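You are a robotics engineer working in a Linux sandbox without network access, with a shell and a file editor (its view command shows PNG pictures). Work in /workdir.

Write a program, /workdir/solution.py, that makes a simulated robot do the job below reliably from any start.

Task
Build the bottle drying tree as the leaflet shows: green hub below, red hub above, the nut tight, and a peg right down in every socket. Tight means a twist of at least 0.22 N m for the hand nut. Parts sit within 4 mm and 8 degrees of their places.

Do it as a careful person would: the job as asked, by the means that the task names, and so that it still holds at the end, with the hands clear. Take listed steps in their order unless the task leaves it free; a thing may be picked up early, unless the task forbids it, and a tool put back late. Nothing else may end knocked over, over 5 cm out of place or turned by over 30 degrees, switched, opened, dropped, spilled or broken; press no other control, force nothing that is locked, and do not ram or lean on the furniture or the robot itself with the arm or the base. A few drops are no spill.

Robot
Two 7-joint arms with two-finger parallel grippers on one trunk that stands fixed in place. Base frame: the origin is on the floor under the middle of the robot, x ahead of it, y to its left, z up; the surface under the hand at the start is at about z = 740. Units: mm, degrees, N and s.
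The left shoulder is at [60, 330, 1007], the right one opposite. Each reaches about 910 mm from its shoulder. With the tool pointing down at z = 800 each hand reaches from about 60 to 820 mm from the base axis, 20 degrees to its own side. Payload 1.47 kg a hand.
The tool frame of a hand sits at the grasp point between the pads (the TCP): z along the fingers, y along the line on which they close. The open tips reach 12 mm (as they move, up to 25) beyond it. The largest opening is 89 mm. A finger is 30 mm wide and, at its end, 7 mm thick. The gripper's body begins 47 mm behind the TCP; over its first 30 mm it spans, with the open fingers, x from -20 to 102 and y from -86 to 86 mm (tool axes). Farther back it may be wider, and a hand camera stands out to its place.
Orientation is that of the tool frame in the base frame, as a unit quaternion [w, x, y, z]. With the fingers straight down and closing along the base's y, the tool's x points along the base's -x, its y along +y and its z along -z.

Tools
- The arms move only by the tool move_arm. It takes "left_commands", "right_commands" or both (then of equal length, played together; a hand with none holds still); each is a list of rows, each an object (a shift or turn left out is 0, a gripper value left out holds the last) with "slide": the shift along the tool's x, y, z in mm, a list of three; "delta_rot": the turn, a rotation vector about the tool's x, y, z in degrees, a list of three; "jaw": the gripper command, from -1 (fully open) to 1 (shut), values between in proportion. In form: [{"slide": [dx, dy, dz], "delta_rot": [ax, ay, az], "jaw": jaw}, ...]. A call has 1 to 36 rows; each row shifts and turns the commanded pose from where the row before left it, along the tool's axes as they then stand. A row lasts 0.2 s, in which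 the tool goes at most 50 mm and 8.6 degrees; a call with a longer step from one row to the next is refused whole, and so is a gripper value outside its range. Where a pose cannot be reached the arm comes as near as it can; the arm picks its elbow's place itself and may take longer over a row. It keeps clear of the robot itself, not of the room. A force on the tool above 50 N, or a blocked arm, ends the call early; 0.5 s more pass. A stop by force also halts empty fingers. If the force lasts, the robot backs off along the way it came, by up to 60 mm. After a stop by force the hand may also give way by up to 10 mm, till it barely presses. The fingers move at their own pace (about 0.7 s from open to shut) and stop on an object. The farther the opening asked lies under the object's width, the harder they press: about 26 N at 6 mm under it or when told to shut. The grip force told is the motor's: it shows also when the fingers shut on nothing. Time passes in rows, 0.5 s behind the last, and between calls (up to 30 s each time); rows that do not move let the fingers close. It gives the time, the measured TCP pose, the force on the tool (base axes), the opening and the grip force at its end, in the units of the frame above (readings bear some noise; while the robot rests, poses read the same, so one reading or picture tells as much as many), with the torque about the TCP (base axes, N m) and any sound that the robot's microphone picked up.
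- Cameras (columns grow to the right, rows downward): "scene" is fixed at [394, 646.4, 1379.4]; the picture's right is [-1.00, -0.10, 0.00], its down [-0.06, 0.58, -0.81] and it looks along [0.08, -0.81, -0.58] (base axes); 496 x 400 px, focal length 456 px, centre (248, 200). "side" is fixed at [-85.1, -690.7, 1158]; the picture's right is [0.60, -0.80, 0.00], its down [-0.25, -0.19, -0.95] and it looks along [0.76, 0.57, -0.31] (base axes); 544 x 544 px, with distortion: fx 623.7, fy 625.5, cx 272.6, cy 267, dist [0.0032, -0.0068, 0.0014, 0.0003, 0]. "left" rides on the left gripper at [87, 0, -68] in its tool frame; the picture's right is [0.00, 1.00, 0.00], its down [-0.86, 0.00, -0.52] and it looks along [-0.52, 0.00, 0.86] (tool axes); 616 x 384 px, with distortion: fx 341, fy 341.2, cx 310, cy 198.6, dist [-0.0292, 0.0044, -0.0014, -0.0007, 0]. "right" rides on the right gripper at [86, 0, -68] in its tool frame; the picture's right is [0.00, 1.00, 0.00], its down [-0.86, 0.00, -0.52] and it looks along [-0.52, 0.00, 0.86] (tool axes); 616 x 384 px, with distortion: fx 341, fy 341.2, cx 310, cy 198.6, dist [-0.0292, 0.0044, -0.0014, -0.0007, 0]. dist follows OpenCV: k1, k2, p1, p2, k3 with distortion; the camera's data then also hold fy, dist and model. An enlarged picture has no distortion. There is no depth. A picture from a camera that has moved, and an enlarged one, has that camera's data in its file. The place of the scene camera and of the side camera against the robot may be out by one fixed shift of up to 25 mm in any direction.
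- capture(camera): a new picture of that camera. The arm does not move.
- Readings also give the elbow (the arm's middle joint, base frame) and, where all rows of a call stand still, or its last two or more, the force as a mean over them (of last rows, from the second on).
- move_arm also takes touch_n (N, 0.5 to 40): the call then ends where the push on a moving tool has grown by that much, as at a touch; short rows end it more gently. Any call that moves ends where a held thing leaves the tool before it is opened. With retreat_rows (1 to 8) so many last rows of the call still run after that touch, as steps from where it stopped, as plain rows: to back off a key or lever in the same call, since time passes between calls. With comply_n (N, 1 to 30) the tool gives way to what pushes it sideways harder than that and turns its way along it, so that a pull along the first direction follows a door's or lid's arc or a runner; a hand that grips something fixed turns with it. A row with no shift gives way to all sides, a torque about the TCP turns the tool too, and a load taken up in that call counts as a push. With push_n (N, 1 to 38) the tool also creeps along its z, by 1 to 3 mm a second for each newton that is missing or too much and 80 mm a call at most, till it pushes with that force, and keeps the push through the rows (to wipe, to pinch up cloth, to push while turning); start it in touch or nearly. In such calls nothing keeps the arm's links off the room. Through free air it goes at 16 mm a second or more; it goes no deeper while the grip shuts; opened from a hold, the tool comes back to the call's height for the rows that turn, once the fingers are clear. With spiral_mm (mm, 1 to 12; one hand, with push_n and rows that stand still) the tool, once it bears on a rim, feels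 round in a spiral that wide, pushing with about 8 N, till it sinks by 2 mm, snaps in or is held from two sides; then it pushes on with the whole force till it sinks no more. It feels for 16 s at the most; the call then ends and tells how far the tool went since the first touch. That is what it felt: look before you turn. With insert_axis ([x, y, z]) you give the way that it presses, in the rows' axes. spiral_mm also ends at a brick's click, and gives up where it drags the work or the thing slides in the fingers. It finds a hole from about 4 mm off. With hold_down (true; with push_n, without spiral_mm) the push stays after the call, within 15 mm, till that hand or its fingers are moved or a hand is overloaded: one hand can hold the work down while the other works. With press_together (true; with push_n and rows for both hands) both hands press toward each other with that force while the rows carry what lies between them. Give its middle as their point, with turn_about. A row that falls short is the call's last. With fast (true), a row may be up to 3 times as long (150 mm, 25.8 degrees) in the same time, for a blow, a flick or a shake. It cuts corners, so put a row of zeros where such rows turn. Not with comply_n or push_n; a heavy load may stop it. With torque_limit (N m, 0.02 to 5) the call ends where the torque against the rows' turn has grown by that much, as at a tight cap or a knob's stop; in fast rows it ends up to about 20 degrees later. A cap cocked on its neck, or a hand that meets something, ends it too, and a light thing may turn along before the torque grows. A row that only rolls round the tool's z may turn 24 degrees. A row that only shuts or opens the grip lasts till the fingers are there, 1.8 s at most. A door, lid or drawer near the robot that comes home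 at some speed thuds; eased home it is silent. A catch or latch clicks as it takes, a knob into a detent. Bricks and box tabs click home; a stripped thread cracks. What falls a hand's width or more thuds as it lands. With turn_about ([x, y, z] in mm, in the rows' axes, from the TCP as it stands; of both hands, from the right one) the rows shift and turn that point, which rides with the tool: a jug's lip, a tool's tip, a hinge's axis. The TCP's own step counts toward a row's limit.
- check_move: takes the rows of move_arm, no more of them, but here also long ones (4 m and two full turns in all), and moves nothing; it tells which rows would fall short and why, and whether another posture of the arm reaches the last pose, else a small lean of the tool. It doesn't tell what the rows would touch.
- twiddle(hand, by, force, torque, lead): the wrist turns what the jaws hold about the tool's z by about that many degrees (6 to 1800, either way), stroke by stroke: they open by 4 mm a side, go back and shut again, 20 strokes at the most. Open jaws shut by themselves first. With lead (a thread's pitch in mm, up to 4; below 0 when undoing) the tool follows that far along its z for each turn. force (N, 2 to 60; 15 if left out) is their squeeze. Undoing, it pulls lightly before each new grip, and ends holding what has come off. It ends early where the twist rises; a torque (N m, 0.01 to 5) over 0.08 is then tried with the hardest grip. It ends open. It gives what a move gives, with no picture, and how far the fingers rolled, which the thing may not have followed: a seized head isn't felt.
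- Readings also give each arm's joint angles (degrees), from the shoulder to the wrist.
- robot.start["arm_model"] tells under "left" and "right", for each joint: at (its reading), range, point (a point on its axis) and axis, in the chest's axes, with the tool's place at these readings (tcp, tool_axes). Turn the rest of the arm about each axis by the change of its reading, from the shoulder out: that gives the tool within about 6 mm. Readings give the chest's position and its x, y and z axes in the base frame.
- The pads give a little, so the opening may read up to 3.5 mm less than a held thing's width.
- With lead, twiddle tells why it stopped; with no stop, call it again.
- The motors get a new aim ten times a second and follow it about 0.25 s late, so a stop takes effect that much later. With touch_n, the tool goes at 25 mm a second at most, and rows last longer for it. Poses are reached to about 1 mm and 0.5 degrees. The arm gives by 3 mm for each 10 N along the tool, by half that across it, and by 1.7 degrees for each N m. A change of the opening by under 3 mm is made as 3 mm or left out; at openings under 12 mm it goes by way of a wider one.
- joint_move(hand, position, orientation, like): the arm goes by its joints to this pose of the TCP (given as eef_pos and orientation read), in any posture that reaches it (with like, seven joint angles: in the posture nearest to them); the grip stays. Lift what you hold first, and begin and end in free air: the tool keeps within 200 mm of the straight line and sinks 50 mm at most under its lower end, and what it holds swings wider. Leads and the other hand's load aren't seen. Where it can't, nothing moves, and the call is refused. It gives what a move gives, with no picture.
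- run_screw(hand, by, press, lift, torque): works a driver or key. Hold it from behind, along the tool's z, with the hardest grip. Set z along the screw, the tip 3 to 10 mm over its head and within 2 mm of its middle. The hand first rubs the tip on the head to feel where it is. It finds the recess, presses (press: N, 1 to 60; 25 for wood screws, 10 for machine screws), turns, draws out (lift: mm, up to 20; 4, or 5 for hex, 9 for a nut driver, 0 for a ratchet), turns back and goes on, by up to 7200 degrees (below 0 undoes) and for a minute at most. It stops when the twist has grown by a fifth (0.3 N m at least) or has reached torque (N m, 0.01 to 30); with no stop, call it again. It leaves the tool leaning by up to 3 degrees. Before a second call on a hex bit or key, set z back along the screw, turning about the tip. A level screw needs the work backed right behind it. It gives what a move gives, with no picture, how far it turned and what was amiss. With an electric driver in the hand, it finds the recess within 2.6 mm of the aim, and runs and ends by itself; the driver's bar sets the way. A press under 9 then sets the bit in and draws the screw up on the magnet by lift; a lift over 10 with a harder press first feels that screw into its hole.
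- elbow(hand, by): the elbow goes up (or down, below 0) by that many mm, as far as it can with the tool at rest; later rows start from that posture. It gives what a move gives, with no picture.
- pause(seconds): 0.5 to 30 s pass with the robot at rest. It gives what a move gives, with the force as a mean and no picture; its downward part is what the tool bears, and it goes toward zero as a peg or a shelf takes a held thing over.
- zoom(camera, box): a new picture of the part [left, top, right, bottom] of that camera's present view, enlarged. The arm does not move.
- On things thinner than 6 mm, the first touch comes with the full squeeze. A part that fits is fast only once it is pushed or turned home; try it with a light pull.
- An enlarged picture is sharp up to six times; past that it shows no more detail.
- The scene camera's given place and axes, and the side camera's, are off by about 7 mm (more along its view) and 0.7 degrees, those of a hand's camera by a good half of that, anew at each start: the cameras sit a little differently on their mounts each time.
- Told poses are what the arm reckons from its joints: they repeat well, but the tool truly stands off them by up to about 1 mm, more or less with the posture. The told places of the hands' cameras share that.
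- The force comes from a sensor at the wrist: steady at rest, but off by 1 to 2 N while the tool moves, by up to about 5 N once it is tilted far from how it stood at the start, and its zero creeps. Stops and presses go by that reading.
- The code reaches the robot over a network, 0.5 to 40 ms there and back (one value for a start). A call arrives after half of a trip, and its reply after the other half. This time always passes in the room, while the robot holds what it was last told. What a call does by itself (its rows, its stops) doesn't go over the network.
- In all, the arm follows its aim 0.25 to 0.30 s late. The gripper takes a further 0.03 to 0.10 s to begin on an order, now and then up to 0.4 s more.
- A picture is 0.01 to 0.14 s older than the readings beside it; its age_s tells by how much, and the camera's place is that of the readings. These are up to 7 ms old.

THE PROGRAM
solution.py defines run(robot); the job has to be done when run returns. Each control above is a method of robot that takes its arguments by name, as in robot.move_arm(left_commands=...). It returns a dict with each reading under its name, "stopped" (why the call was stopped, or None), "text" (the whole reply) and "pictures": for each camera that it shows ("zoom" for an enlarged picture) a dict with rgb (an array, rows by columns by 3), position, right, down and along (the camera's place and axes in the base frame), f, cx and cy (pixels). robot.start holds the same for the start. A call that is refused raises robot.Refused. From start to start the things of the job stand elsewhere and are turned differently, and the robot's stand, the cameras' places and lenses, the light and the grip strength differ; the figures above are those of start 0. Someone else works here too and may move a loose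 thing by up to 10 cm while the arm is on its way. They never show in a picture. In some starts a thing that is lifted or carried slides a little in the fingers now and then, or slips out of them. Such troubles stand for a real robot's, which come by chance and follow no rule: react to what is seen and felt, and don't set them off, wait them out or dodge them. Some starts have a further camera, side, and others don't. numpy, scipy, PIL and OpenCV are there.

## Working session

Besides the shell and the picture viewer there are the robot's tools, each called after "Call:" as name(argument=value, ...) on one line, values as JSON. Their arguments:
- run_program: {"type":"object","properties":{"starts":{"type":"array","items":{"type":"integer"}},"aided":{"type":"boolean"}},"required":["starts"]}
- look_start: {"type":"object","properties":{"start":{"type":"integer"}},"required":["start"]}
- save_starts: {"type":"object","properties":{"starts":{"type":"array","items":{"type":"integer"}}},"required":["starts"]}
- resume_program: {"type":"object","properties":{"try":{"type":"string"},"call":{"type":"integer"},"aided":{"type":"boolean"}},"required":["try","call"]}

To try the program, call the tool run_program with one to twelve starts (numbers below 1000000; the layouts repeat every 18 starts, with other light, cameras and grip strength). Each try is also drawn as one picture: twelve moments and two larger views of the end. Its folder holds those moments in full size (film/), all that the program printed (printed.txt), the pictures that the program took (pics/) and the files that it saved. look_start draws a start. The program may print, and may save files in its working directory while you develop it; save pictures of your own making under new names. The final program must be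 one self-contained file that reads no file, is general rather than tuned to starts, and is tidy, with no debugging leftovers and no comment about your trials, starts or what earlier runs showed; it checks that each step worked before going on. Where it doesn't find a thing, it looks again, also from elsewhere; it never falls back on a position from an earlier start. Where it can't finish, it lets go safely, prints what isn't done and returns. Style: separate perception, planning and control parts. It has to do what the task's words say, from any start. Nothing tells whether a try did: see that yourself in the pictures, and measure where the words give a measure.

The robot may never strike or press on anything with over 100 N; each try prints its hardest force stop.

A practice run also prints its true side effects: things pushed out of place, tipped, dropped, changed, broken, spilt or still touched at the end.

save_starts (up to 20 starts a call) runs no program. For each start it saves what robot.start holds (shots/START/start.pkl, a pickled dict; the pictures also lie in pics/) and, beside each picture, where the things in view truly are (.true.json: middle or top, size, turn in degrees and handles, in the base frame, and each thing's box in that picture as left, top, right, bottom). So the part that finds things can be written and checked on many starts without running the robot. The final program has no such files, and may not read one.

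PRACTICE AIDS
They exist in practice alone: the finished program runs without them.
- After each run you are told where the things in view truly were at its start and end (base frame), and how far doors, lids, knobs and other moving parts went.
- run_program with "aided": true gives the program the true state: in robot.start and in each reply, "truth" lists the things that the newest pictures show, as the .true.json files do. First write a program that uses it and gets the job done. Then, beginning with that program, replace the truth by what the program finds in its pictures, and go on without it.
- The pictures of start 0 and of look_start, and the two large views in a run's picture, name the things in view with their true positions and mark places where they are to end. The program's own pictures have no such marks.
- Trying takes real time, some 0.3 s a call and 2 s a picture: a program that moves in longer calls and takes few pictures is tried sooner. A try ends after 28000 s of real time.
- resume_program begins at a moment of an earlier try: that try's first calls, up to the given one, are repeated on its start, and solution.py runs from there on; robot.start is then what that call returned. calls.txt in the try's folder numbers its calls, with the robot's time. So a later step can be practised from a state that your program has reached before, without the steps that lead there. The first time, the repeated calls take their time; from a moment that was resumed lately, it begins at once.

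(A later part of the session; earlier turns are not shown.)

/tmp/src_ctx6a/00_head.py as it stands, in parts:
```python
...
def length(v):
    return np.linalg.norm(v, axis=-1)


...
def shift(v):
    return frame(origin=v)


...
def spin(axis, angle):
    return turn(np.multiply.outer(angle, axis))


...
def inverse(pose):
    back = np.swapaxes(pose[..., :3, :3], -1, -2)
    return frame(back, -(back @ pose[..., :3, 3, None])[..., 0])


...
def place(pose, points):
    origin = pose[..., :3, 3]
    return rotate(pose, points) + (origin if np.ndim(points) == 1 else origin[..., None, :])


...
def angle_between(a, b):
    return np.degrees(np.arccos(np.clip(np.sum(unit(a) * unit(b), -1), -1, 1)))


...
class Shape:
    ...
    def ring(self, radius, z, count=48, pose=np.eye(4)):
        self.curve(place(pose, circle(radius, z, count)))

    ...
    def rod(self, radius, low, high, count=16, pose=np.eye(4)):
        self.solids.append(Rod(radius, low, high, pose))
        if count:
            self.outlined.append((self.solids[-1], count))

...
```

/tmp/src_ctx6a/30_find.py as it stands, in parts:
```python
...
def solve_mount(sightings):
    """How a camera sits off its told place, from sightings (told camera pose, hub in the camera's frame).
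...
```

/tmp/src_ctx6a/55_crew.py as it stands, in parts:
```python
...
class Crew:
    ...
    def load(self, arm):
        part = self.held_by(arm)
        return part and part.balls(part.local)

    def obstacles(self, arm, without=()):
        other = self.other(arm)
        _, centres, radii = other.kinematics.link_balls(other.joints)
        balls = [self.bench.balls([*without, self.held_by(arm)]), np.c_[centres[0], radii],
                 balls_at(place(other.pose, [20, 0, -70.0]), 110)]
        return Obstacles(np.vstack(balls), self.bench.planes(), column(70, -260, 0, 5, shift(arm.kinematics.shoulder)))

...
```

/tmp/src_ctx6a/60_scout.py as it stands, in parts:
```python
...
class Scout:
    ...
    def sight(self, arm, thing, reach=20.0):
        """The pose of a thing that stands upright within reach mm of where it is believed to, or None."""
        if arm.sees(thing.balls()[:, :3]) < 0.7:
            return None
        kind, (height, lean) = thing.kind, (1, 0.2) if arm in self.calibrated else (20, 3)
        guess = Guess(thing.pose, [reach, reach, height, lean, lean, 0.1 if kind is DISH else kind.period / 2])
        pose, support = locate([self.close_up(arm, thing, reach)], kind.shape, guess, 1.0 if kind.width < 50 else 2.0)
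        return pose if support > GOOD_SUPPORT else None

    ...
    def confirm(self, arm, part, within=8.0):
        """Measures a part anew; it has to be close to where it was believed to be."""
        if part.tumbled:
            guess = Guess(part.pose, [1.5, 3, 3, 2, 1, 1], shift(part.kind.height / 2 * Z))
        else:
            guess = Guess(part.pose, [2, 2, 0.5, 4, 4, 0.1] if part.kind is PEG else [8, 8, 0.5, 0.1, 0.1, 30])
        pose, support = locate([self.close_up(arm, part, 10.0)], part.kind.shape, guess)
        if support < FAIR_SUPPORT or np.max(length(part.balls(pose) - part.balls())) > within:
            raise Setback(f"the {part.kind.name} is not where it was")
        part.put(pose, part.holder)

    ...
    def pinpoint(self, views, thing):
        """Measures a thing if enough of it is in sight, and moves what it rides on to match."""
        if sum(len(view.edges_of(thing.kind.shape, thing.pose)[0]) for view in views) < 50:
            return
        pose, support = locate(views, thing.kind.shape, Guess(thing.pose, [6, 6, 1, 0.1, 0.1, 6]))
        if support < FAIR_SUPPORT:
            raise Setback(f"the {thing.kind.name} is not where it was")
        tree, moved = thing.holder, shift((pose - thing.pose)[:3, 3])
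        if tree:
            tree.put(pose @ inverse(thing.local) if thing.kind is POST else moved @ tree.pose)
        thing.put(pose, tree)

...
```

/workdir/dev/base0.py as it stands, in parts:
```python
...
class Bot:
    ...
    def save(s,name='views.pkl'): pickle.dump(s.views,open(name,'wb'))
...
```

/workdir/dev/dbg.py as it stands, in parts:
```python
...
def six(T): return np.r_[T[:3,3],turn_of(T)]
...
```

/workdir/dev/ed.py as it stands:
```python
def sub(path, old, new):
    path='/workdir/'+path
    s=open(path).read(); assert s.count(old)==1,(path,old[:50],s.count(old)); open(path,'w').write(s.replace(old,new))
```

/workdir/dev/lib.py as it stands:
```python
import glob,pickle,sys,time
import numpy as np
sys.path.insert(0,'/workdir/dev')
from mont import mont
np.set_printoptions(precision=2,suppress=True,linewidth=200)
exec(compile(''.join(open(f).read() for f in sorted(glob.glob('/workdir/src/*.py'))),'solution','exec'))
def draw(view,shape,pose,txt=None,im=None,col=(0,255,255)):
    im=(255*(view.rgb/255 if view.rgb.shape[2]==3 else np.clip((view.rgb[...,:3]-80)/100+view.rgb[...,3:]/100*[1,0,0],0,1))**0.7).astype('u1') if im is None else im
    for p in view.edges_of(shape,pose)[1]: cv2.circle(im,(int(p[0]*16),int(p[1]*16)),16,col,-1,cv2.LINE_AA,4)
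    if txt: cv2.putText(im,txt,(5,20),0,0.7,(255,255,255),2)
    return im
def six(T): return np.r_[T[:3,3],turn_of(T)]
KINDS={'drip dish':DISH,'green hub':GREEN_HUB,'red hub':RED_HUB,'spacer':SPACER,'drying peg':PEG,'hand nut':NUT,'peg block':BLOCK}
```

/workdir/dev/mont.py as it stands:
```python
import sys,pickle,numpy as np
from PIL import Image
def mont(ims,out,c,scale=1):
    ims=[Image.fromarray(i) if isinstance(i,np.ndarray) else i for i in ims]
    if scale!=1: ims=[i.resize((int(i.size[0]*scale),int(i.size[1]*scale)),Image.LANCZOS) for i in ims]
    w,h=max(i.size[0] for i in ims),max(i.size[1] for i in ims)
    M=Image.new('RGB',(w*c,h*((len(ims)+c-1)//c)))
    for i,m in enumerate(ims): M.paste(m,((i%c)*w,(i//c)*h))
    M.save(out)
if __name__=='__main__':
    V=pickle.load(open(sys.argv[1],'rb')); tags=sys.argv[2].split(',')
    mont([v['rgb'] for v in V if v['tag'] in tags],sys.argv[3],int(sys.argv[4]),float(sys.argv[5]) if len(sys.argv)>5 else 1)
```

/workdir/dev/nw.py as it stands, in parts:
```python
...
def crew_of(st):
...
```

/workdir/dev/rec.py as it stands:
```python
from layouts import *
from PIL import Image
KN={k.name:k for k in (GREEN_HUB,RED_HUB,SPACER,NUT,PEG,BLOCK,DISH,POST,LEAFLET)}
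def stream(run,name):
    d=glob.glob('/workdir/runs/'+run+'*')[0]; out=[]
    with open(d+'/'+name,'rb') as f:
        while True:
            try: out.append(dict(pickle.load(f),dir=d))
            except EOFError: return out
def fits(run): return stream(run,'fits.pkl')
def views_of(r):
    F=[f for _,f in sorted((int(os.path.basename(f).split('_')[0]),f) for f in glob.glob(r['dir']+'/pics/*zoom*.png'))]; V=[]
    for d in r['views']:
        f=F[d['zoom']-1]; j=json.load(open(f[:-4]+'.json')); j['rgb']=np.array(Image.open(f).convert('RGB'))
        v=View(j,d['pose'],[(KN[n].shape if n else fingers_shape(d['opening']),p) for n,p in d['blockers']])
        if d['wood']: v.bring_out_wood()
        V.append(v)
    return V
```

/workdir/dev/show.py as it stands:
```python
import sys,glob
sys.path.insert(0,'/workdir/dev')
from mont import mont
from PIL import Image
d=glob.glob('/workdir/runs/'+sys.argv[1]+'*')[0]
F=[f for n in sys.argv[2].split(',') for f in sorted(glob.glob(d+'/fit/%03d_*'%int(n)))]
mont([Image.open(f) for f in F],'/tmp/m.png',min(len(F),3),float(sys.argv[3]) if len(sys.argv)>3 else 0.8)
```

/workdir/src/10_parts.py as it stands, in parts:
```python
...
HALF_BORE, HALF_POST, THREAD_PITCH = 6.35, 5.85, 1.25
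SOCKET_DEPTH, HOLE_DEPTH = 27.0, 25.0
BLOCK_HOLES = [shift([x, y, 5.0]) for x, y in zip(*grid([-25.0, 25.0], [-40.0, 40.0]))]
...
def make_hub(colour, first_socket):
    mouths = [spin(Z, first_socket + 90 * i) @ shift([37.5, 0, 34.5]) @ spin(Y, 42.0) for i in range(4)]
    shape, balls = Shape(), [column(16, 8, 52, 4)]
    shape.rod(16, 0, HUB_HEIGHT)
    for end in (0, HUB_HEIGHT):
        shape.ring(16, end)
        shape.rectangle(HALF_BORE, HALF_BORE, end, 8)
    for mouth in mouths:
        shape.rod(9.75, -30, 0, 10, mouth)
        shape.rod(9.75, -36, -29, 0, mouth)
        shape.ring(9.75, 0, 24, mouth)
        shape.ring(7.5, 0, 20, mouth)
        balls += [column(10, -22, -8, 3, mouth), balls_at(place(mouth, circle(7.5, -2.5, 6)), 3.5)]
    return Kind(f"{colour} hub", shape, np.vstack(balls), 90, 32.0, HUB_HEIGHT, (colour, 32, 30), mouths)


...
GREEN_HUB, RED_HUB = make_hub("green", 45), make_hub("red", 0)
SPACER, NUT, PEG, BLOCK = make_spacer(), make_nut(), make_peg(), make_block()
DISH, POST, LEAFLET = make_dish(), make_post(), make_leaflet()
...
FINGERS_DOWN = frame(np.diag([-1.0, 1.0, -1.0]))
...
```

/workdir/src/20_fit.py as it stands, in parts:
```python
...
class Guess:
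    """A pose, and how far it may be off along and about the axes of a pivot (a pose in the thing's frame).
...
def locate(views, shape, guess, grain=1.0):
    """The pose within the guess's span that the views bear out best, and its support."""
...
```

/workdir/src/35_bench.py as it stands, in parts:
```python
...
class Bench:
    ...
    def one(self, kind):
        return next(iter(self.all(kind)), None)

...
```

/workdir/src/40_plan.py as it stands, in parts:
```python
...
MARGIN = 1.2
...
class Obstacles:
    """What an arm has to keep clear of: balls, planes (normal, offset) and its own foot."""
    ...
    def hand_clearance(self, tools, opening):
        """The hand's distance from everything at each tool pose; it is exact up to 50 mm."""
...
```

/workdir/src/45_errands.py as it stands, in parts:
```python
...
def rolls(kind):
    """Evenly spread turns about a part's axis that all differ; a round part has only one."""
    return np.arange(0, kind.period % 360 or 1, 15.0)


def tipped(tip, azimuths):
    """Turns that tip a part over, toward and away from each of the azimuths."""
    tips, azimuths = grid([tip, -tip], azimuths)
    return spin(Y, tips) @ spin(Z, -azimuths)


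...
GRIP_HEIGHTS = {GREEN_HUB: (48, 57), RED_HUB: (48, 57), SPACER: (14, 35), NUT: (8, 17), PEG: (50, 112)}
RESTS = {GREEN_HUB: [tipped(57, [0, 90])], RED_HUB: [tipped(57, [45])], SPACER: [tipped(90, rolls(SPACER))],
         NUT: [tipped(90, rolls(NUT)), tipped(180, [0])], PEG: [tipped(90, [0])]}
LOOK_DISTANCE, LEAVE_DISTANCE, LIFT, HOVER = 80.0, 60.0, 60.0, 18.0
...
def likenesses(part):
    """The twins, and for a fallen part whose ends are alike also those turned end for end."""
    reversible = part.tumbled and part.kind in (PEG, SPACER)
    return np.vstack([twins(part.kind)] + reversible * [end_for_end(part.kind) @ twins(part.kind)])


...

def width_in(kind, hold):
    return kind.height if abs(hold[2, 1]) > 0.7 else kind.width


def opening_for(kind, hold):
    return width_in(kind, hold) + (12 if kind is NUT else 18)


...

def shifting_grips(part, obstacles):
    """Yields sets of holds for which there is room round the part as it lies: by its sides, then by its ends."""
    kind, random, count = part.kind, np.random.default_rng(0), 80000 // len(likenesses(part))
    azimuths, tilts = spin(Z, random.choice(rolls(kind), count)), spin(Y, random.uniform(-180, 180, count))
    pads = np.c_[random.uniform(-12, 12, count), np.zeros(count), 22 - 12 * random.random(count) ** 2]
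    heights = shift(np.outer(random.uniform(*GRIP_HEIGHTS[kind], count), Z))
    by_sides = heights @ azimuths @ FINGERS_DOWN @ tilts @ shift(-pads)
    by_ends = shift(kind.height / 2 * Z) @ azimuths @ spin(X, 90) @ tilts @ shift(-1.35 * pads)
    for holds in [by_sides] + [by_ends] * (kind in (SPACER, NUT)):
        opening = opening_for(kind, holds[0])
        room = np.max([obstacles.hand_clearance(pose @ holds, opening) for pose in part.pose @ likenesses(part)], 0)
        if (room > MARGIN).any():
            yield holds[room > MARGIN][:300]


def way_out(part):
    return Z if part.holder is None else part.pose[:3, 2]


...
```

```bash
cd /workdir && grep -l "solve_mount.*2.96" runs/*/log.txt; f=$(grep -l "solve_mount.*2.96" runs/*/log.txt); grep -B9 -A3 "solve_mount.*2.96" $f | tr -s ' ' | cut -c1-150; ls runs/021_start65; cat > /tmp/a.py <<'E'
import sys; sys.path.insert(0,'/workdir/dev')
from rec import *
S=[]
for r in fits('021_start65'):
    if 8<=r['n']<=13:
        c=r['views'][0]['pose']; S.append((c,inverse(c)@r['pose']))
for drop in (None,0,1,2,3,4,5):
    SS=[s for i,s in enumerate(S) if i!=drop]
    corr,d=solve_mount(SS); print(drop,six(corr).round(2),round(d,2))
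    if drop is None:
        for c,s in S: print('   ',(c@corr@s)[:3,3].round(2),c[:3,3].round(),c[:3,2].round(2))
E
OMP_NUM_THREADS=1 python3 /tmp/a.py
```

```text
runs/014_start30/log.txt
runs/016_start10/log.txt
runs/014_start30/log.txt-[70] fit 18 leaflet sup 0.94 at [ 552.61 -447.39 739.45] yaw -3.2 d [ 2. 8.77 -0.55 -0.02 0.01 0.83]
runs/014_start30/log.txt-[78] > calibrate left
runs/014_start30/log.txt-[82] fit 19 green hub sup 0.94 at [436.64 133.77 727.97] yaw -37.0 d [ -0.98 -1.58 -12.03 0.07 0.29 -0.06]
runs/014_start30/log.txt-[85] fit 20 green hub sup 0.58 at [437.72 137.85 731.14] yaw -40.4 d [-2.57 2.33 -8.86 -0.55 -1.63 -3.43]
runs/014_start30/log.txt-[88] fit 21 green hub sup 0.94 at [434.78 133.15 727.94] yaw -37.0 d [ -2.09 -3.19 -12.06 -0.28 -0.18 -0.04]
runs/014_start30/log.txt-[92] fit 22 green hub sup 0.56 at [434.45 135.55 731.09] yaw -39.9 d [-3.8 -1.47 -8.91 1.22 -0.35 -2.99]
runs/014_start30/log.txt-[96] fit 23 green hub sup 0.97 at [439.75 138.14 728.21] yaw -37.0 d [ -1.12 3.78 -11.79 0.18 -0.06 -0.05]
runs/014_start30/log.txt-[100] fit 24 green hub sup 0.57 at [437.59 133.85 732.98] yaw -40.4 d [-0.27 -0.95 -7.02 -1.6 0.19 -3.47]
runs/014_start30/log.txt-[100] > solve_mount 
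runs/014_start30/log.txt:[100] < solve_mount [-0.06 1.59 -8.03 -0.69 0.32 0.24] 2.96
runs/014_start30/log.txt-[100] SETBACK the views of the green hub disagree by 3.0 mm
runs/014_start30/log.txt-[100] > survey 
runs/014_start30/log.txt-[106] fit 25 block sup 0.96 at [503.53 273.13 728.51] yaw -61.6 d [ 1.26 3.73 -11.49 -0.03 -0.1 0.03]
--
runs/016_start10/log.txt-[59] < solve_mount [ 0.34 -0.12 -1.35 0.48 0.04 0.5 ] 0.42
runs/016_start10/log.txt-[59] > calibrate right
runs/016_start10/log.txt-[66] fit 14 red hub sup 0.96 at [ 372.8 -200.06 740.37] yaw 41.1 op 88.8 d [ 4.34 -3.03 0.37 0.04 0.16 -0.03]
runs/016_start10/log.txt-[70] fit 15 red hub sup 0.95 at [ 365.01 -198.82 742.68] yaw 41.1 op 88.8 d [-0.71 3.02 2.68 0.11 0.26 -0.02]
runs/016_start10/log.txt-[73] fit 16 red hub sup 0.96 at [ 368.94 -194.94 740.36] yaw 41.2 op 88.8 d [ 4.8 3.36 0.36 -0.06 -0.04 0.02]
runs/016_start10/log.txt-[77] fit 17 red hub sup 0.93 at [ 369.72 -202.59 742.88] yaw 41.2 op 88.8 d [ 0.36 -2.92 2.88 -0.23 -0.05 0.04]
runs/016_start10/log.txt-[81] fit 18 red hub sup 0.95 at [ 364.68 -196.36 740.44] yaw 41.1 op 88.8 d [ 0.66 5.09 0.44 0.19 -0.03 -0.05]
runs/016_start10/log.txt-[84] fit 19 red hub sup 0.94 at [ 364.94 -202.18 741.73] yaw 41.1 op 88.8 d [-2.97 0.53 1.73 0.09 0.3 -0.03]
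runs/016_start10/log.txt-[84] > solve_mount 
runs/016_start10/log.txt:[84] < solve_mount [ 1.55 1.96 2.96 -0.08 0.28 -0.28] 0.22
runs/016_start10/log.txt-[84] > survey 
runs/016_start10/log.txt-[90] fit 20 dish sup 0.78 at [551.91 -39.12 740.08] yaw -0.0 op 88.8 d [ -8.09 -29.12 0.08 0.01 -0. -0. ]
runs/016_start10/log.txt-[91] fit 21 block sup 0.89 at [559.11 366.22 740.05] yaw -80.2 op 88.8 d [-4.23 -1.69 0.05 0.02 -0.01 -0.42]
calls.txt
feed.txt
film
film.png
fit
fits.pkl
log.txt
pics
printed.txt
solution.py
states.pkl
None [ -3.9    3.25 -11.15   0.37   0.25  -0.02] 1.06
    [395.4  135.35 738.9 ] [ 444.  260. 1000.] [-0.17 -0.47 -0.87]
    [394.88 134.95 738.99] [356.  16. 885.] [ 0.26  0.72 -0.64]
    [395.56 135.8  738.75] [529. 115. 884.] [-0.76  0.13 -0.64]
    [395.55 134.12 739.31] [386. 135. 945.] [ 0.08  0.02 -1.  ]
    [396.06 135.86 738.96] [396. 151. 945.] [ 0.03 -0.08 -1.  ]
    [395.1  136.22 738.49] [400. 123. 944.] [ 0.    0.09 -1.  ]
0 [ -3.92   3.31 -11.09   0.38   0.25  -0.02] 1.11
1 [ -3.87   3.36 -11.8    0.37   0.27   0.02] 1.17
2 [ -4.11   3.23 -11.23   0.36   0.27  -0.1 ] 1.03
3 [ -4.01   3.2  -11.12   0.37   0.22  -0.01] 0.84
4 [ -3.49   3.02 -10.92   0.34   0.2    0.05] 0.69
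5 [ -3.76   3.66 -11.65   0.33   0.25  -0.02] 0.67
```

```bash
cd /workdir && cat > /tmp/a.py <<'E'
import sys; sys.path.insert(0,'/workdir/dev')
from rec import *
out={}
for run in sys.argv[1:]:
    for r in fits(run):
        if r['how']!='fit' or r['span'][2] not in (0.5,1): continue
        sp=np.array(r['span'],float); sp[2]=2
        key=(r['name'],tuple(map(float,r['span'])))
        if len([x for x in out.get(key,[]) if x[0]==run])>=6: continue
        p,s=locate(views_of(r),KN[r['name']].shape,Guess(r['guess'],sp,r['pivot']),1.0 if KN[r['name']].width<50 else 2.0)
        out.setdefault(key,[]).append((run,r['n'],r['sup'],s,*(p-r['pose'])[:3,3]))
for k,v in out.items():
    a=np.array([x[2:] for x in v]); print(k,len(v),'old',np.percentile(a[:,0],[0,50]),'new',np.percentile(a[:,1],[0,50]),'max |d|',np.abs(a[:,2:]).max(0),'mean',a[:,2:].mean(0))
E
OMP_NUM_THREADS=1 python3 /tmp/a.py 020_start21 020_start36 020_start37 021_start55 > /tmp/o1 & OMP_NUM_THREADS=1 python3 /tmp/a.py 020_start38 020_start41 020_start43 020_start45 >/tmp/o2; wait; cat /tmp/o1; echo; cat /tmp/o2
```

```text
('dish', (46.25, 46.25, 1.0, 0.2, 0.2, 0.1)) 13 old [0.7  0.73] new [0.7  0.73] max |d| [0.25 0.17 0.41] mean [-0.03  0.02  0.05]
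('block', (31.25, 31.25, 1.0, 0.2, 0.2, 90.0)) 16 old [0.8  0.95] new [0.81 0.95] max |d| [0.22 0.15 0.35] mean [ 0.05 -0.02 -0.08]
('green hub', (24.0, 24.0, 1.0, 0.2, 0.2, 45.0)) 5 old [0.9  0.92] new [0.9  0.94] max |d| [0.14 0.13 0.36] mean [ 0.08 -0.06 -0.23]
('spacer', (23.75, 23.75, 1.0, 0.2, 0.2, 45.0)) 9 old [0.18 0.99] new [0.18 0.99] max |d| [43.63 40.03  0.5 ] mean [-4.94  4.5   0.03]
('nut', (24.875, 24.875, 1.0, 0.2, 0.2, 30.0)) 9 old [0.89 0.91] new [0.89 0.91] max |d| [0.1  0.13 0.18] mean [-0.01  0.    0.  ]
('red hub', (24.0, 24.0, 1.0, 0.2, 0.2, 45.0)) 7 old [0.93 0.96] new [0.94 0.96] max |d| [0.11 0.1  0.22] mean [ 0.05  0.07 -0.18]
('post', (20.0, 20.0, 1.0, 0.2, 0.2, 45.0)) 15 old [0.87 0.96] new [0.87 0.95] max |d| [0.46 0.46 0.52] mean [-0.05  0.08  0.02]
('green hub', (8.0, 8.0, 0.5, 0.1, 0.1, 30.0)) 15 old [0.93 0.96] new [0.94 0.97] max |d| [0.36 0.37 0.3 ] mean [ 0.03 -0.02  0.02]
('post', (6.0, 6.0, 1.0, 0.1, 0.1, 6.0)) 12 old [0.81 0.91] new [0.81 0.91] max |d| [0.04 0.06 0.18] mean [-0.    0.01  0.04]
('spacer', (8.0, 8.0, 0.5, 0.1, 0.1, 30.0)) 13 old [0.12 0.98] new [0.11 0.99] max |d| [0.7  3.16 0.86] mean [-0.09  0.48  0.18]
('red hub', (8.0, 8.0, 0.5, 0.1, 0.1, 30.0)) 15 old [0.91 0.98] new [0.92 0.98] max |d| [0.21 0.23 0.25] mean [ 0.03 -0.02  0.05]
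('red hub', (20.0, 20.0, 1.0, 0.2, 0.2, 45.0)) 24 old [0.89 0.93] new [0.89 0.94] max |d| [0.11 0.33 0.44] mean [-0.01  0.02 -0.04]
('nut', (8.0, 8.0, 0.5, 0.1, 0.1, 30.0)) 18 old [0.77 0.89] new [0.78 0.89] max |d| [0.34 0.33 0.65] mean [ 0.05 -0.01  0.15]
('red hub', (6.0, 6.0, 1.0, 0.1, 0.1, 6.0)) 19 old [0.   0.94] new [0.   0.95] max |d| [0.07 0.07 0.12] mean [0.   0.01 0.01]
('green hub', (6.0, 6.0, 1.0, 0.1, 0.1, 6.0)) 24 old [0.69 0.88] new [0.69 0.88] max |d| [0.24 0.25 0.25] mean [0.02 0.02 0.01]
('peg', (2.0, 2.0, 0.5, 4.0, 4.0, 0.1)) 24 old [0.84 0.94] new [0.86 0.94] max |d| [0.1  0.09 0.44] mean [-0.   -0.    0.23]
('block', (6.0, 6.0, 1.0, 0.1, 0.1, 6.0)) 1 old [0.93 0.93] new [0.93 0.93] max |d| [0.05 0.06 0.14] mean [0.05 0.06 0.14]

('dish', (46.25, 46.25, 1.0, 0.2, 0.2, 0.1)) 14 old [0.7  0.75] new [0.72 0.75] max |d| [0.35 0.33 0.45] mean [-0.17  0.05  0.27]
('block', (31.25, 31.25, 1.0, 0.2, 0.2, 90.0)) 20 old [0.81 0.95] new [0.81 0.95] max |d| [0.24 0.08 0.34] mean [ 0.03 -0.02 -0.05]
('green hub', (24.0, 24.0, 1.0, 0.2, 0.2, 45.0)) 5 old [0.93 0.93] new [0.93 0.94] max |d| [0.15 0.2  0.31] mean [ 0.06 -0.   -0.13]
('spacer', (23.75, 23.75, 1.0, 0.2, 0.2, 45.0)) 7 old [0.98 0.99] new [0.98 0.99] max |d| [0.24 0.27 0.28] mean [-0.09  0.09  0.12]
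('nut', (24.875, 24.875, 1.0, 0.2, 0.2, 30.0)) 8 old [0.2  0.82] new [0.18 0.82] max |d| [0.31 0.11 0.27] mean [ 0.05 -0.   -0.08]
('red hub', (24.0, 24.0, 1.0, 0.2, 0.2, 45.0)) 6 old [0.92 0.95] new [0.92 0.95] max |d| [0.14 0.1  0.19] mean [ 0.03  0.01 -0.06]
('post', (20.0, 20.0, 1.0, 0.2, 0.2, 45.0)) 14 old [0.89 0.96] new [0.88 0.96] max |d| [0.47 0.48 0.61] mean [ 0.07  0.11 -0.05]
('green hub', (8.0, 8.0, 0.5, 0.1, 0.1, 30.0)) 15 old [0.91 0.97] new [0.91 0.98] max |d| [0.06 0.14 0.07] mean [ 0.    0.01 -0.  ]
('post', (6.0, 6.0, 1.0, 0.1, 0.1, 6.0)) 13 old [0.13 0.9 ] new [0.12 0.9 ] max |d| [0.13 0.21 0.12] mean [-0.01  0.02  0.02]
('spacer', (8.0, 8.0, 0.5, 0.1, 0.1, 30.0)) 12 old [0.96 0.99] new [0.97 0.99] max |d| [0.07 0.19 0.08] mean [ 0.   -0.01  0.  ]
('red hub', (8.0, 8.0, 0.5, 0.1, 0.1, 30.0)) 12 old [0.95 0.97] new [0.94 0.97] max |d| [0.08 0.12 0.12] mean [ 0.02 -0.02  0.02]
('red hub', (20.0, 20.0, 1.0, 0.2, 0.2, 45.0)) 24 old [0.9  0.94] new [0.9  0.94] max |d| [0.23 0.14 0.37] mean [ 0.02  0.02 -0.11]
('nut', (8.0, 8.0, 0.5, 0.1, 0.1, 30.0)) 18 old [0.81 0.91] new [0.82 0.9 ] max |d| [0.14 0.21 0.24] mean [0.01 0.02 0.03]
('red hub', (6.0, 6.0, 1.0, 0.1, 0.1, 6.0)) 19 old [0.   0.92] new [0.   0.93] max |d| [0.06 0.05 0.08] mean [ 0.   -0.    0.02]
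('green hub', (6.0, 6.0, 1.0, 0.1, 0.1, 6.0)) 24 old [0.63 0.91] new [0.65 0.91] max |d| [0.1  0.14 0.19] mean [ 0.01 -0.01  0.01]
('peg', (2.0, 2.0, 0.5, 4.0, 4.0, 0.1)) 24 old [0.89 0.97] new [0.89 0.97] max |d| [0.06 0.04 0.42] mean [-0.01  0.    0.15]
('block', (6.0, 6.0, 1.0, 0.1, 0.1, 6.0)) 1 old [0.88 0.88] new [0.88 0.88] max |d| [0.01 0.01 0.03] mean [-0.01 -0.01 -0.03]
```

```bash
cd /workdir && python3 - <<'E'
import sys; sys.path.insert(0,'dev')
from ed import sub
sub('src/60_scout.py',"(1, 0.2) if arm in self.calibrated","(2, 0.2) if arm in self.calibrated")
sub('src/60_scout.py',"[2, 2, 0.5, 4, 4, 0.1] if part.kind is PEG else [8, 8, 0.5, 0.1, 0.1, 30]","[2, 2, 2, 4, 4, 0.1] if part.kind is PEG else [8, 8, 2, 0.1, 0.1, 30]")
sub('src/60_scout.py',"[6, 6, 1, 0.1, 0.1, 6]","[6, 6, 2, 0.1, 0.1, 6]")
E
for r in 59 57; do echo == $r; grep -n "tumbled\|SETBACK\|INJECT\|regain\|> pick\|set_down\|relay" runs/021_start$r/log.txt | tr -s ' ' | cut -c1-170 | head -44; done; cat dev/mock2.py
```

```text
== 59
37:[117] > pick errand(1.37 right green hub[392. 35. 740.] tilt -48 to green hub[595. -83. 774.]) 60.00
42:[136] INJECT drop green hub[619. -68. 965.]
44:[139] SETBACK injected drop of the green hub
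61:[177] tumbled 39 green hub sup 0.93 at [631.67 -63.45 793.2 ] yaw -62.2 op 88.7 axis [ 0.82 0.43 -0.38]
62:[186] tumbled 40 green hub sup 0.70 at [631.44 -63.33 793.68] yaw 117.5 op 88.7 axis [ 0.82 0.43 -0.38]
63:[186] > regain green hub[619. -68. 964.] [631.44 -63.33 793.68 65.97 108.85 72.51]
66:[197] > plan_relay 
67:[197] SETBACK no hand can get at the green hub
82:[226] tumbled 50 green hub sup 0.86 at [631.77 -63.75 794. ] yaw -62.4 op 88.7 axis [ 0.82 0.43 -0.38]
83:[236] tumbled 51 green hub sup 0.70 at [631.36 -63.34 793.94] yaw 27.6 op 88.7 axis [ 0.82 0.43 -0.38]
84:[236] > regain green hub[631. -63. 794.] [ 631.36 -63.34 793.94 -134.33 -32.92 -89.68]
87:[246] > plan_relay 
88:[246] SETBACK no hand can get at the green hub
103:[275] tumbled 61 green hub sup 0.85 at [631.66 -63.77 793.87] yaw -152.2 op 88.7 axis [ 0.82 0.43 -0.38]
104:[286] tumbled 62 green hub sup 0.62 at [631.73 -63.04 793.64] yaw 27.0 op 88.7 axis [ 0.82 0.42 -0.39]
105:[286] > regain green hub[631. -63. 794.] [ 631.73 -63.04 793.64 -134.55 -32.57 -89.55]
108:[296] > plan_relay 
109:[296] SETBACK no hand can get at the green hub
124:[325] tumbled 72 green hub sup 0.86 at [631.88 -63.5 793.47] yaw 27.7 op 88.7 axis [ 0.82 0.43 -0.38]
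125:[335] tumbled 73 green hub sup 0.69 at [631.43 -63.23 793.46] yaw 28.5 op 88.7 axis [ 0.82 0.43 -0.38]
126:[335] > regain green hub[632. -63. 794.] [ 631.43 -63.23 793.46 -134.31 -33.36 -89.88]
129:[345] > plan_relay 
130:[345] SETBACK no hand can get at the green hub
== 57
37:[125] > pick errand(1.20 left green hub[440. 208. 740.] tilt -42 to green hub[601. 22. 774.]) 60.00
42:[139] INJECT drop green hub[521. 101. 877.]
44:[142] SETBACK injected drop of the green hub
60:[176] tumbled 39 green hub sup 0.88 at [351.15 159.95 788.34] yaw 93.9 op 88.7 axis [ 0.82 0.06 -0.56]
61:[185] tumbled 40 green hub sup 0.82 at [351.11 159.62 787.53] yaw 94.1 op 88.7 axis [ 0.83 0.06 -0.56]
62:[185] > regain green hub[522. 101. 878.] [351.11 159.62 787.53 90.7 97.51 51.65]
65:[196] > plan_relay 
66:[196] < plan_relay errand(2.93 left green hub[351. 160. 788.] tilt -56 to green hub[440. 210. 740.])
67:[196] > pick errand(2.93 left green hub[351. 160. 788.] tilt -56 to green hub[440. 210. 740.]) 60.00
71:[210] > set_down left green hub[352. 160. 846.] green hub[440. 210. 740.]
88:[257] > pick errand(1.11 left green hub[441. 210. 740.] tilt -48 to green hub[601. 21. 774.]) 60.00
107:[328] > pick errand(1.71 left spacer[734. 232. 740.] tilt -44 to spacer[600. 21. 834.]) 60.00
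112:[342] INJECT drop spacer[728. 216. 823.]
114:[345] SETBACK injected drop of the spacer
125:[372] tumbled 70 spacer sup 0.43 at [578.24 64.77 748.81] yaw 10.4 op 88.7 axis [-0.3 -0.73 0.61]
126:[373] tumbled 71 spacer sup 0.44 at [609.12 83.07 766.76] yaw -177.3 op 88.7 axis [ 0.16 0.91 -0.38]
127:[374] tumbled 72 spacer sup 0.40 at [632.02 108.87 737.76] yaw -1.3 op 88.7 axis [-0.33 -0.83 0.45]
128:[375] tumbled 73 spacer sup 0.46 at [793.88 -76.61 767.62] yaw 140.2 op 88.7 axis [ 0.62 0.69 -0.37]
129:[376] tumbled 74 spacer sup 0.49 at [825.64 -46.94 768.15] yaw 18.4 op 88.7 axis [ 0.62 0.69 -0.38]
130:[377] tumbled 75 spacer sup 0.54 at [692.68 21.1 751.13] yaw -106.7 op 88.7 axis [-0.91 0.12 0.41]
131:[378] tumbled 76 spacer sup 0.42 at [932.69 -29.53 767.84] yaw -135.6 op 88.7 axis [ 0.16 0.89 -0.43]
132:[379] tumbled 77 spacer sup 0.59 at [766.84 -13.45 760.13] yaw 90.5 op 88.7 axis [ 1. 0.03 -0.02]
133:[380] tumbled 78 spacer sup 0.99 at [780.14 291.07 740.98] yaw -170.8 op 88.7 axis [0. 0. 1.]
134:[381] tumbled 79 spacer sup 0.46 at [ 810.72 -111.98 761.11] yaw 88.8 op 88.7 axis [-1. -0.04 0.01]
135:[391] tumbled 80 spacer sup 0.99 at [780.41 290.98 780.89] yaw 9.1 op 88.7 axis [-0. -0. -1.]
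136:[391] > regain spacer[729. 215. 824.] [780.41 290.98 780.89 179.36 14.31 -0.05]
139:[401] > pick errand(1.74 left spacer[780. 291. 740.] tilt -44 to spacer[600. 22. 834.]) 60.00
158:[470] > pick errand(1.04 right red hub[ 531. -159. 740.] tilt -30 to red hub[600. 22. 874.]) 60.00
163:[484] INJECT drop red hub[532. -80. 909.]
164:[487] SETBACK injected drop of the red hub
174:[513] tumbled 97 red hub sup 0.99 at [ 436.41 -203.3 799.62] yaw -131.8 op 88.7 axis [-0. 0. -1.]
175:[522] tumbled 98 red hub sup 0.87 at [ 436.72 -203.4 800.5 ] yaw -132.0 op 88.7 axis [-0. -0. -1.]
176:[522] > regain red hub[532. -80. 909.] [ 436.72 -203.4 800.5 73.18 -164.38 0.13]
179:[532] > plan_relay 
180:[532] SETBACK no hand can get at the red hub
189:[553] tumbled 104 red hub sup 0.96 at [ 436.74 -202.54 799.72] yaw -41.9 op 88.7 axis [-0. 0. -1.]
190:[562] tumbled 105 red hub sup 0.96 at [ 436.4 -203.12 800.48] yaw 48.1 op 88.7 axis [-0. -0. -1.]
191:[562] > regain red hub[ 437. -203. 801.] [ 436.4 -203.12 800.48 164.33 73.31 -0.2 ]
194:[572] > plan_relay 
195:[572] SETBACK no hand can get at the red hub
205:[594] tumbled 112 red hub sup 0.94 at [ 436.41 -201.9 799.74] yaw 48.2 op 88.7 axis [-0. 0. -1.]
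206:[603] tumbled 113 red hub sup 0.94 at [ 436.42 -203.21 800.57] yaw 138.1 op 88.7 axis [-0. -0. -1.]
207:[603] > regain red hub[ 436. -203. 800.] [ 436.42 -203.21 800.57 -64.3 -168.1 0.1 ]
210:[613] > plan_relay 
"""Dry run of taking up fallen parts: recorded poses, turned about the dish, in other layouts."""
from mock import *
import mock,io,contextlib
mock.PRESS=False
C=pickle.load(open('/workdir/data/fallen.pkl','rb'))
def trial(i,rep):
    rng=np.random.default_rng([i,rep]); name,rel=C[i]; kind=next(k for k in FITTING_GRIPS if k.name==name)
    while True:
        s=int(rng.integers(18)); r=Mock(s); job=Job(r); job.take_stock(); b=job.bench; dish=b.one(DISH)
        pose=dish.pose@spin(Z,rng.uniform(0,360))@rel; part=b.all(kind)[0]
        if b.inset(pose[:3,3])>60 and (distances(part.balls(pose)[:,:3],b.balls([part,dish,b.one(POST)]))>15).all(): break
    for k in (GREEN_HUB,SPACER,RED_HUB,NUT):
        if k is kind: break
        p=b.one(k); p.local,p.holder=b.seat_on_post(k).local,dish; job.done.append(p)
    if kind is PEG:
        for p,seat in zip(b.all(PEG)[1:rng.integers(8)+1],b.seats_for_pegs(b.one(GREEN_HUB))+b.seats_for_pegs(b.one(RED_HUB))):
            p.local,p.holder=seat.local,seat.holder; job.done.append(p)
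    b.regain(part,pose); PICKS.clear(); t=time.process_time(); m=part.middle; _,action,k=job.steps()[len(job.done)]
    try:
        with contextlib.redirect_stdout(sys.stdout if os.environ.get("V") else io.StringIO()): action(k)
        res='ok'
    except Setback as e: res='FAIL '+str(e)
    print(i,rep,name,'L%d'%s,'r %.0f az %.0f z %.0f tilt %.0f'%(length((m-dish.pose[:3,3])[:2]),np.degrees(np.arctan2(*(m-dish.pose[:3,3])[1::-1])),m[2]-740,angle_between(pose[:3,2],Z)),'cpu %.0f'%(time.process_time()-t),*PICKS,res,flush=True)
if __name__=='__main__':
    for rep in map(int,sys.argv[1].split(',')):
        for i in map(int,sys.argv[2].split(',')) if len(sys.argv)>2 else range(len(C)): trial(i,rep)
```

```bash
cd /workdir && python3 dev/show.py 021_start59 40 0.7; cp /tmp/m.png /tmp/m1.png; python3 dev/show.py 021_start57 98 0.7; python3 -c "
from PIL import Image
a,b=Image.open('/tmp/m1.png'),Image.open('/tmp/m.png'); c=Image.new('RGB',(a.width,a.height+b.height)); c.paste(a,(0,0)); c.paste(b,(0,a.height)); c.save('/tmp/m.png')"; cat dev/mock.py; grep -l fallen.pkl dev/*.py
```

```text
"""Kinematic dry run: no pictures, no contact; checks that the planning always finds a way."""
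from layouts import *
import lib
class Refused(Exception): pass
class Mock:
    Refused=Refused
    def __init__(self,s):
        self.start=pickle.load(open(f'/workdir/shots/{s}/start.pkl','rb'))
        self.things,self.kin=layout(s)
        self.j={a:np.array(self.start[a+'_joint angles'],float) for a in self.kin}; self.op={a:88.8 for a in self.kin}; self.n=0
    def tool(self,a): return self.kin[a].forward(self.j[a])[0][0]
    def reply(self,stopped=None,**k):
        self.n+=1; r=dict(stopped=stopped,**k)
        for a in self.kin:
            T=self.tool(a); r.update({a+'_eef_pos':T[:3,3],a+'_orientation':np.roll(Rotation.from_matrix(T[:3,:3]).as_quat(),1),a+'_joint angles':self.j[a],a+'_opening':self.op[a],a+'_finger_force':26,a+'_mean force':[0,0,0],a+'_moment':[0,0,0]})
        return r
    def pause(self,seconds): return self.reply()
    def capture(self,camera): return self.reply(pictures=self.start['pictures'])
    def joint_move(self,hand,position,orientation,like): self.j[hand]=np.array(like); return self.reply()
    def twiddle(self,**k): return self.reply('tight')
    def move_arm(self,touch_n=None,**k):
        (key,rows),=k.items(); a=key.split('_')[0]; T=self.tool(a)
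        for r in rows:
            if 'jaw' in r: self.op[a]=(1-r['jaw'])/2*89 if r['jaw']<1 else (self.op[a]-18 if self.op[a]<70 else 0)
            T=T@shift(r.get('slide',[0,0,0]))@turn(r.get('delta_rot',[0,0,0]))
            j,ok=self.kin[a].solve(T[None],self.j[a][None],100); self.j[a]=j[0]
            if not ok[0] and length(self.tool(a)[:3,3]-T[:3,3])>3: print('   row short by',length(self.tool(a)[:3,3]-T[:3,3]),j)
        return self.reply()
rng=np.random.default_rng(0)
def noise(*s): return nudge(rng.normal(size=6)*s)
Arm.holds=lambda self,part:True
Arm.tighten=lambda self,t,p:t
Scout.close_up=lambda *a:None
Scout.pinpoint=lambda *a:None
def _survey(self):
    if not self.bench.things:
        for _ in itertools.islice(self.crew.lookouts(),4): pass
        self.bench.things=self.crew.arms[0].link.robot.things
        self.bench.outline=np.float32([[[170,-700]],[[1100,-700]],[[1100,700]],[[170,700]]])
        d=self.bench.one(DISH); self.bench.things.append(Thing(POST,shift(SHOULDER_Z*Z),d))
    self.crew.stand_back()
Scout.survey=_survey
Scout.calibrate=lambda self,arm:self.calibrated.add(arm)
Scout.sight=lambda self,arm,thing,reach=20:thing.pose
def _confirm(self,arm,part,within=8):
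    if within>5: part.put(part.pose@noise(.3,.3,.1,*(2*[.7*(part.kind is PEG and not part.tumbled)]),.5),part.holder)
Scout.confirm=_confirm
def _tb(self,arm,part,landmark=None):
    L=self.crew.leeway(arm); LEE.append(length((L[0]-L[1])[:3,3]))
    for t in L: arm.feel_to(t)
    part.local=part.local@noise(.3,.3,.5,.3,.3,.5)
Scout.take_bearings=_tb; LEE=[]
def _hi(self,part,seat,tries=3,expected=0.0):
    for arm in self.crew.viewpoints(place(seat.pose,0.8*part.kind.height*Z),tries*[200],[25,45,65],across=seat.pose[:3,2]):
        return 2.5*(part.kind is PEG and PRESS)
Scout.height_in=_hi; PRESS=True
def _feed(self,arm,part,seat,height,idle,limit,step=1):
    arm.line_to(shift((max(height,0)-seat.height_of(part))*seat.pose[:3,2])@arm.pose); return seat.height_of(part)
Fitter.feed=_feed
_ph=Fitter.press_home
def _p(self,peg,seat): _ph(self,peg,seat); return 0
Fitter.press_home=_p
def tilt(h): return round(np.degrees(np.arctan2(h[2,0],-h[2,2])))
_pick=Fitter.pick; PICKS=[]
def _pk(self,e,lift=LIFT): PICKS.append('%s%d:%.1f'%(e.arm.side[0],tilt(e.hold),e.cost)); return _pick(self,e,lift)
Fitter.pick=_pk
_enter=Crew.enter
def _e(self,arm,routes,opening,extra_cost=0.0):
    try: return _enter(self,arm,routes,opening,extra_cost)
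    except NoWay:
        print('   enter failed in',sys._getframe(1).f_code.co_name,arm.side,'feasible',np.isfinite(self.rate(arm,routes,opening)[0]).sum(),'of',len(routes),'now clear %.1f'%self.obstacles(arm).clearance(arm.kinematics,arm.joints,arm.opening,self.load(arm))[0]); raise
Crew.enter=_e
if __name__=='__main__':
    for s in map(int,sys.argv[1:]):
        t=time.process_time(); r=Mock(s); PICKS.clear(); LEE.clear(); run(r); print(s,'calls',r.n,'cpu %.0f'%(time.process_time()-t),*PICKS,'min leeway %.0f'%min(LEE),flush=True)
dev/mock2.py
```

View /tmp/m.png

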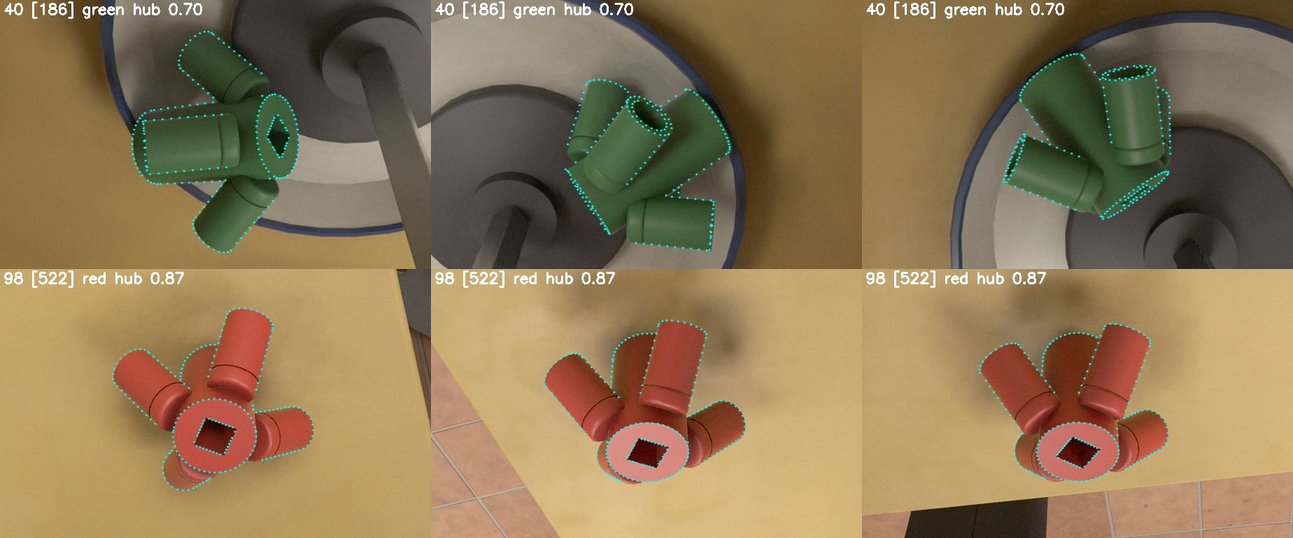

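```bash
cd /workdir && cp -r src /tmp/src_ctx7a && python3 - <<'E'
import sys; sys.path.insert(0,'dev')
from ed import sub
sub('src/10_parts.py',"SOCKET_DEPTH, HOLE_DEPTH = 27.0, 25.0","SOCKET_WIDTH, SOCKET_DEPTH, HOLE_DEPTH = 19.5, 27.0, 25.0")
sub('src/10_parts.py',"""        shape.rod(9.75, -30, 0, 10, mouth)
        shape.rod(9.75, -36, -29, 0, mouth)
        shape.ring(9.75, 0, 24, mouth)
""","""        shape.rod(SOCKET_WIDTH / 2, -30, 0, 10, mouth)
        shape.rod(SOCKET_WIDTH / 2, -36, -29, 0, mouth)
        shape.ring(SOCKET_WIDTH / 2, 0, 24, mouth)
""")
sub('src/45_errands.py',"""def width_in(kind, hold):
    return""","""def width_in(kind, hold):
    \"\"\"A part is gripped by its sides, by its ends or by one of its sockets.\"\"\"
    if kind.mouths and length(place(hold, 16 * Z)[:2]) > 20:
        return SOCKET_WIDTH
    return""")
s=open('src/45_errands.py').read()
a=s.index('def shifting_grips'); b=s.index('def way_out')
s=s[:a]+'''def sample_grips(kind, count):
    """Yields sets of random holds: by the part's sides, then by its ends or by a socket."""
    random = np.random.default_rng(0)
    azimuths, tilts = spin(Z, random.choice(rolls(kind), count)), spin(Y, random.uniform(-180, 180, count))
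    pads = np.c_[random.uniform(-12, 12, count), np.zeros(count), 22 - 12 * random.random(count) ** 2]
    round_axis = azimuths @ FINGERS_DOWN @ tilts @ shift(-pads)
    yield shift(np.outer(random.uniform(*GRIP_HEIGHTS[kind], count), Z)) @ round_axis
    if kind in (SPACER, NUT):
        yield shift(kind.height / 2 * Z) @ azimuths @ spin(X, 90) @ tilts @ shift(-1.35 * pads)
    for mouth in kind.mouths[:1]:
        holds = mouth @ shift(-10 * Z) @ spin(Z, 90.0 * random.integers(4, size=count)) @ round_axis
        yield holds[Obstacles(kind.balls).hand_clearance(holds, SOCKET_WIDTH + 3) > 0]


def shifting_grips(part, obstacles):
    """Yields sets of holds for which there is room round the part as it lies."""
    poses = part.pose @ likenesses(part)
    for holds in sample_grips(part.kind, 80000 // len(poses)):
        opening = opening_for(part.kind, holds[0])
        room = np.max([obstacles.hand_clearance(pose @ holds, opening) for pose in poses], 0)
        if (room > MARGIN).any():
            yield holds[room > MARGIN][:300]


'''+s[b:]
open('src/45_errands.py','w').write(s)
sub('src/45_errands.py',"""RESTS = {GREEN_HUB: [tipped(57, [0, 90])], RED_HUB: [tipped(57, [45])], SPACER: [tipped(90, rolls(SPACER))],
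         NUT: [tipped(90, rolls(NUT)), tipped(180, [0])], PEG: [tipped(90, [0])]}""",
"""RESTS = {GREEN_HUB: [tipped(57, [0, 90]), tipped(124, [0])], RED_HUB: [tipped(57, [45]), tipped(124, [45])],
         SPACER: [tipped(90, rolls(SPACER))], NUT: [tipped(90, rolls(NUT)), tipped(180, [0])], PEG: [tipped(90, [0])]}""")
E
cat dev/lib.py | head -20
cat > /tmp/a.py <<'E'
import sys; sys.path.insert(0,'/workdir/dev')
from nw import *
C=pickle.load(open('/workdir/data/fallen.pkl','rb')); print(len(C))
n=len(C)
for run,kind in (('021_start59',GREEN_HUB),('021_start57',RED_HUB)):
    st=stream(run,'states.pkl')[-1]; crew,arms=crew_of(st); b=crew.bench
    C.append((kind.name,inverse(b.one(DISH).pose)@b.one(kind).pose))
C.append(('green hub',C[-1][1]))
C.append(('red hub',C[-3][1]@spin(Z,45)))
pickle.dump(C,open('/workdir/data/fallen.pkl','wb'))
for i,(n,p) in enumerate(C): print(i,n,p[:3,3].round(),angle_between(p[:3,2],Z).round())
E
OMP_NUM_THREADS=1 python3 /tmp/a.py
```

```text
import glob,pickle,sys,time
import numpy as np
sys.path.insert(0,'/workdir/dev')
from mont import mont
np.set_printoptions(precision=2,suppress=True,linewidth=200)
exec(compile(''.join(open(f).read() for f in sorted(glob.glob('/workdir/src/*.py'))),'solution','exec'))
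def draw(view,shape,pose,txt=None,im=None,col=(0,255,255)):
    im=(255*(view.rgb/255 if view.rgb.shape[2]==3 else np.clip((view.rgb[...,:3]-80)/100+view.rgb[...,3:]/100*[1,0,0],0,1))**0.7).astype('u1') if im is None else im
    for p in view.edges_of(shape,pose)[1]: cv2.circle(im,(int(p[0]*16),int(p[1]*16)),16,col,-1,cv2.LINE_AA,4)
    if txt: cv2.putText(im,txt,(5,20),0,0.7,(255,255,255),2)
    return im
def six(T): return np.r_[T[:3,3],turn_of(T)]
KINDS={'drip dish':DISH,'green hub':GREEN_HUB,'red hub':RED_HUB,'spacer':SPACER,'drying peg':PEG,'hand nut':NUT,'peg block':BLOCK}
34
0 green hub [-22.  38.  38.] 79.0
1 green hub [-44.   7.  36.] 76.0
2 green hub [-37.  23.  35.] 76.0
3 nut [ 29. -66.  33.] 179.0
4 nut [-26. -67.  33.] 176.0
5 nut [ 52. -50.   9.] 2.0
6 nut [ 24. -68.   9.] 1.0
7 peg [ -56. -263.    6.] 90.0
8 peg [-123.  165.    5.] 74.0
9 peg [-153.   26.   42.] 98.0
10 peg [-192.  224.    6.] 90.0
11 peg [-45.   8.  33.] 89.0
12 peg [ -47. -182.    5.] 76.0
13 peg [-159. -150.    5.] 90.0
14 peg [-62.  49.  42.] 108.0
15 peg [ -75. -156.    6.] 90.0
16 peg [ -3. -19.  40.] 93.0
17 peg [  21. -110.    5.] 90.0
18 peg [ 88. 175.   4.] 72.0
19 peg [ 277. -101.    6.] 90.0
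20 peg [-71. 210.   6.] 90.0
21 peg [-107.   63.    6.] 90.0
22 peg [ -26. -267.    7.] 90.0
23 peg [-111. -148.    5.] 71.0
24 peg [ -52. -244.    7.] 90.0
25 red hub [-28. -62.  15.] 16.0
26 red hub [-32. -31.  36.] 76.0
27 red hub [-120. -149.   47.] 124.0
28 spacer [47. 65. 24.] 90.0
29 spacer [86. 50. 68.] 180.0
30 spacer [-6. 63. 15.] 23.0
31 spacer [-58. 198.  15.] 90.0
32 spacer [148. -25.  -0.] 0.0
33 spacer [ 5. 78. 26.] 90.0
34 green hub [42. -2. 53.] 113.0
35 red hub [-164. -225.   61.] 180.0
36 green hub [-164. -225.   61.] 180.0
37 red hub [42. -2. 53.] 113.0
```

```bash
cd /workdir && python3 - <<'E'
import sys; sys.path.insert(0,'dev')
from ed import sub
sub('src/45_errands.py',"""RESTS = {GREEN_HUB: [tipped(57, [0, 90]), tipped(124, [0])], RED_HUB: [tipped(57, [45]), tipped(124, [45])],
""","""RESTS = {GREEN_HUB: [tipped(57, [0, 90]), tipped(124, [0, 90])],
         RED_HUB: [tipped(57, [45, 135]), tipped(124, [45, 135])],
""")
E
cd dev; export OMP_NUM_THREADS=1; (timeout 550 python3 mock2.py 0,1,2 34,35 > /tmp/o1 2>&1 &  timeout 550 python3 mock2.py 0,1,2 36,37 > /tmp/o2 2>&1; wait); cat /tmp/o1 /tmp/o2
```

```text
34 0 green hub L1 r 69 az 137 z 42 tilt 113 cpu 10 l-38:9.8 l-48:1.1 ok
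35 0 red hub L1 r 278 az -135 z 31 tilt 180 cpu 11 l-106:13.2 r-30:1.1 ok
34 1 green hub L12 r 69 az 126 z 42 tilt 113 cpu 10 l-38:11.2 l-48:1.1 ok
35 1 red hub L16 r 278 az -61 z 31 tilt 180 cpu 10 r-116:14.1 r-30:1.1 ok
34 2 green hub L6 r 69 az 126 z 42 tilt 113 cpu 10 l-38:9.0 l-48:1.1 ok
35 2 red hub L3 r 278 az 25 z 31 tilt 180 cpu 8 l-106:12.6 l-30:1.1 ok
36 0 green hub L6 r 278 az -150 z 31 tilt 180 cpu 13 r-106:12.7 r-48:1.2 ok
37 0 red hub L2 r 69 az 155 z 42 tilt 113 cpu 12 l-38:9.7 l-30:0.8 ok
36 1 green hub L15 r 278 az 160 z 31 tilt 180 cpu 11 r-106:12.5 l-48:1.4 ok
37 1 red hub L14 r 69 az -75 z 42 tilt 113 cpu 11 l76:12.2 l-30:0.8 ok
36 2 green hub L6 r 278 az -72 z 31 tilt 180 cpu 9 r137:14.3 r-48:1.2 ok
37 2 red hub L14 r 69 az -92 z 42 tilt 113 cpu 13 r-38:9.9 l-30:1.0 ok
```

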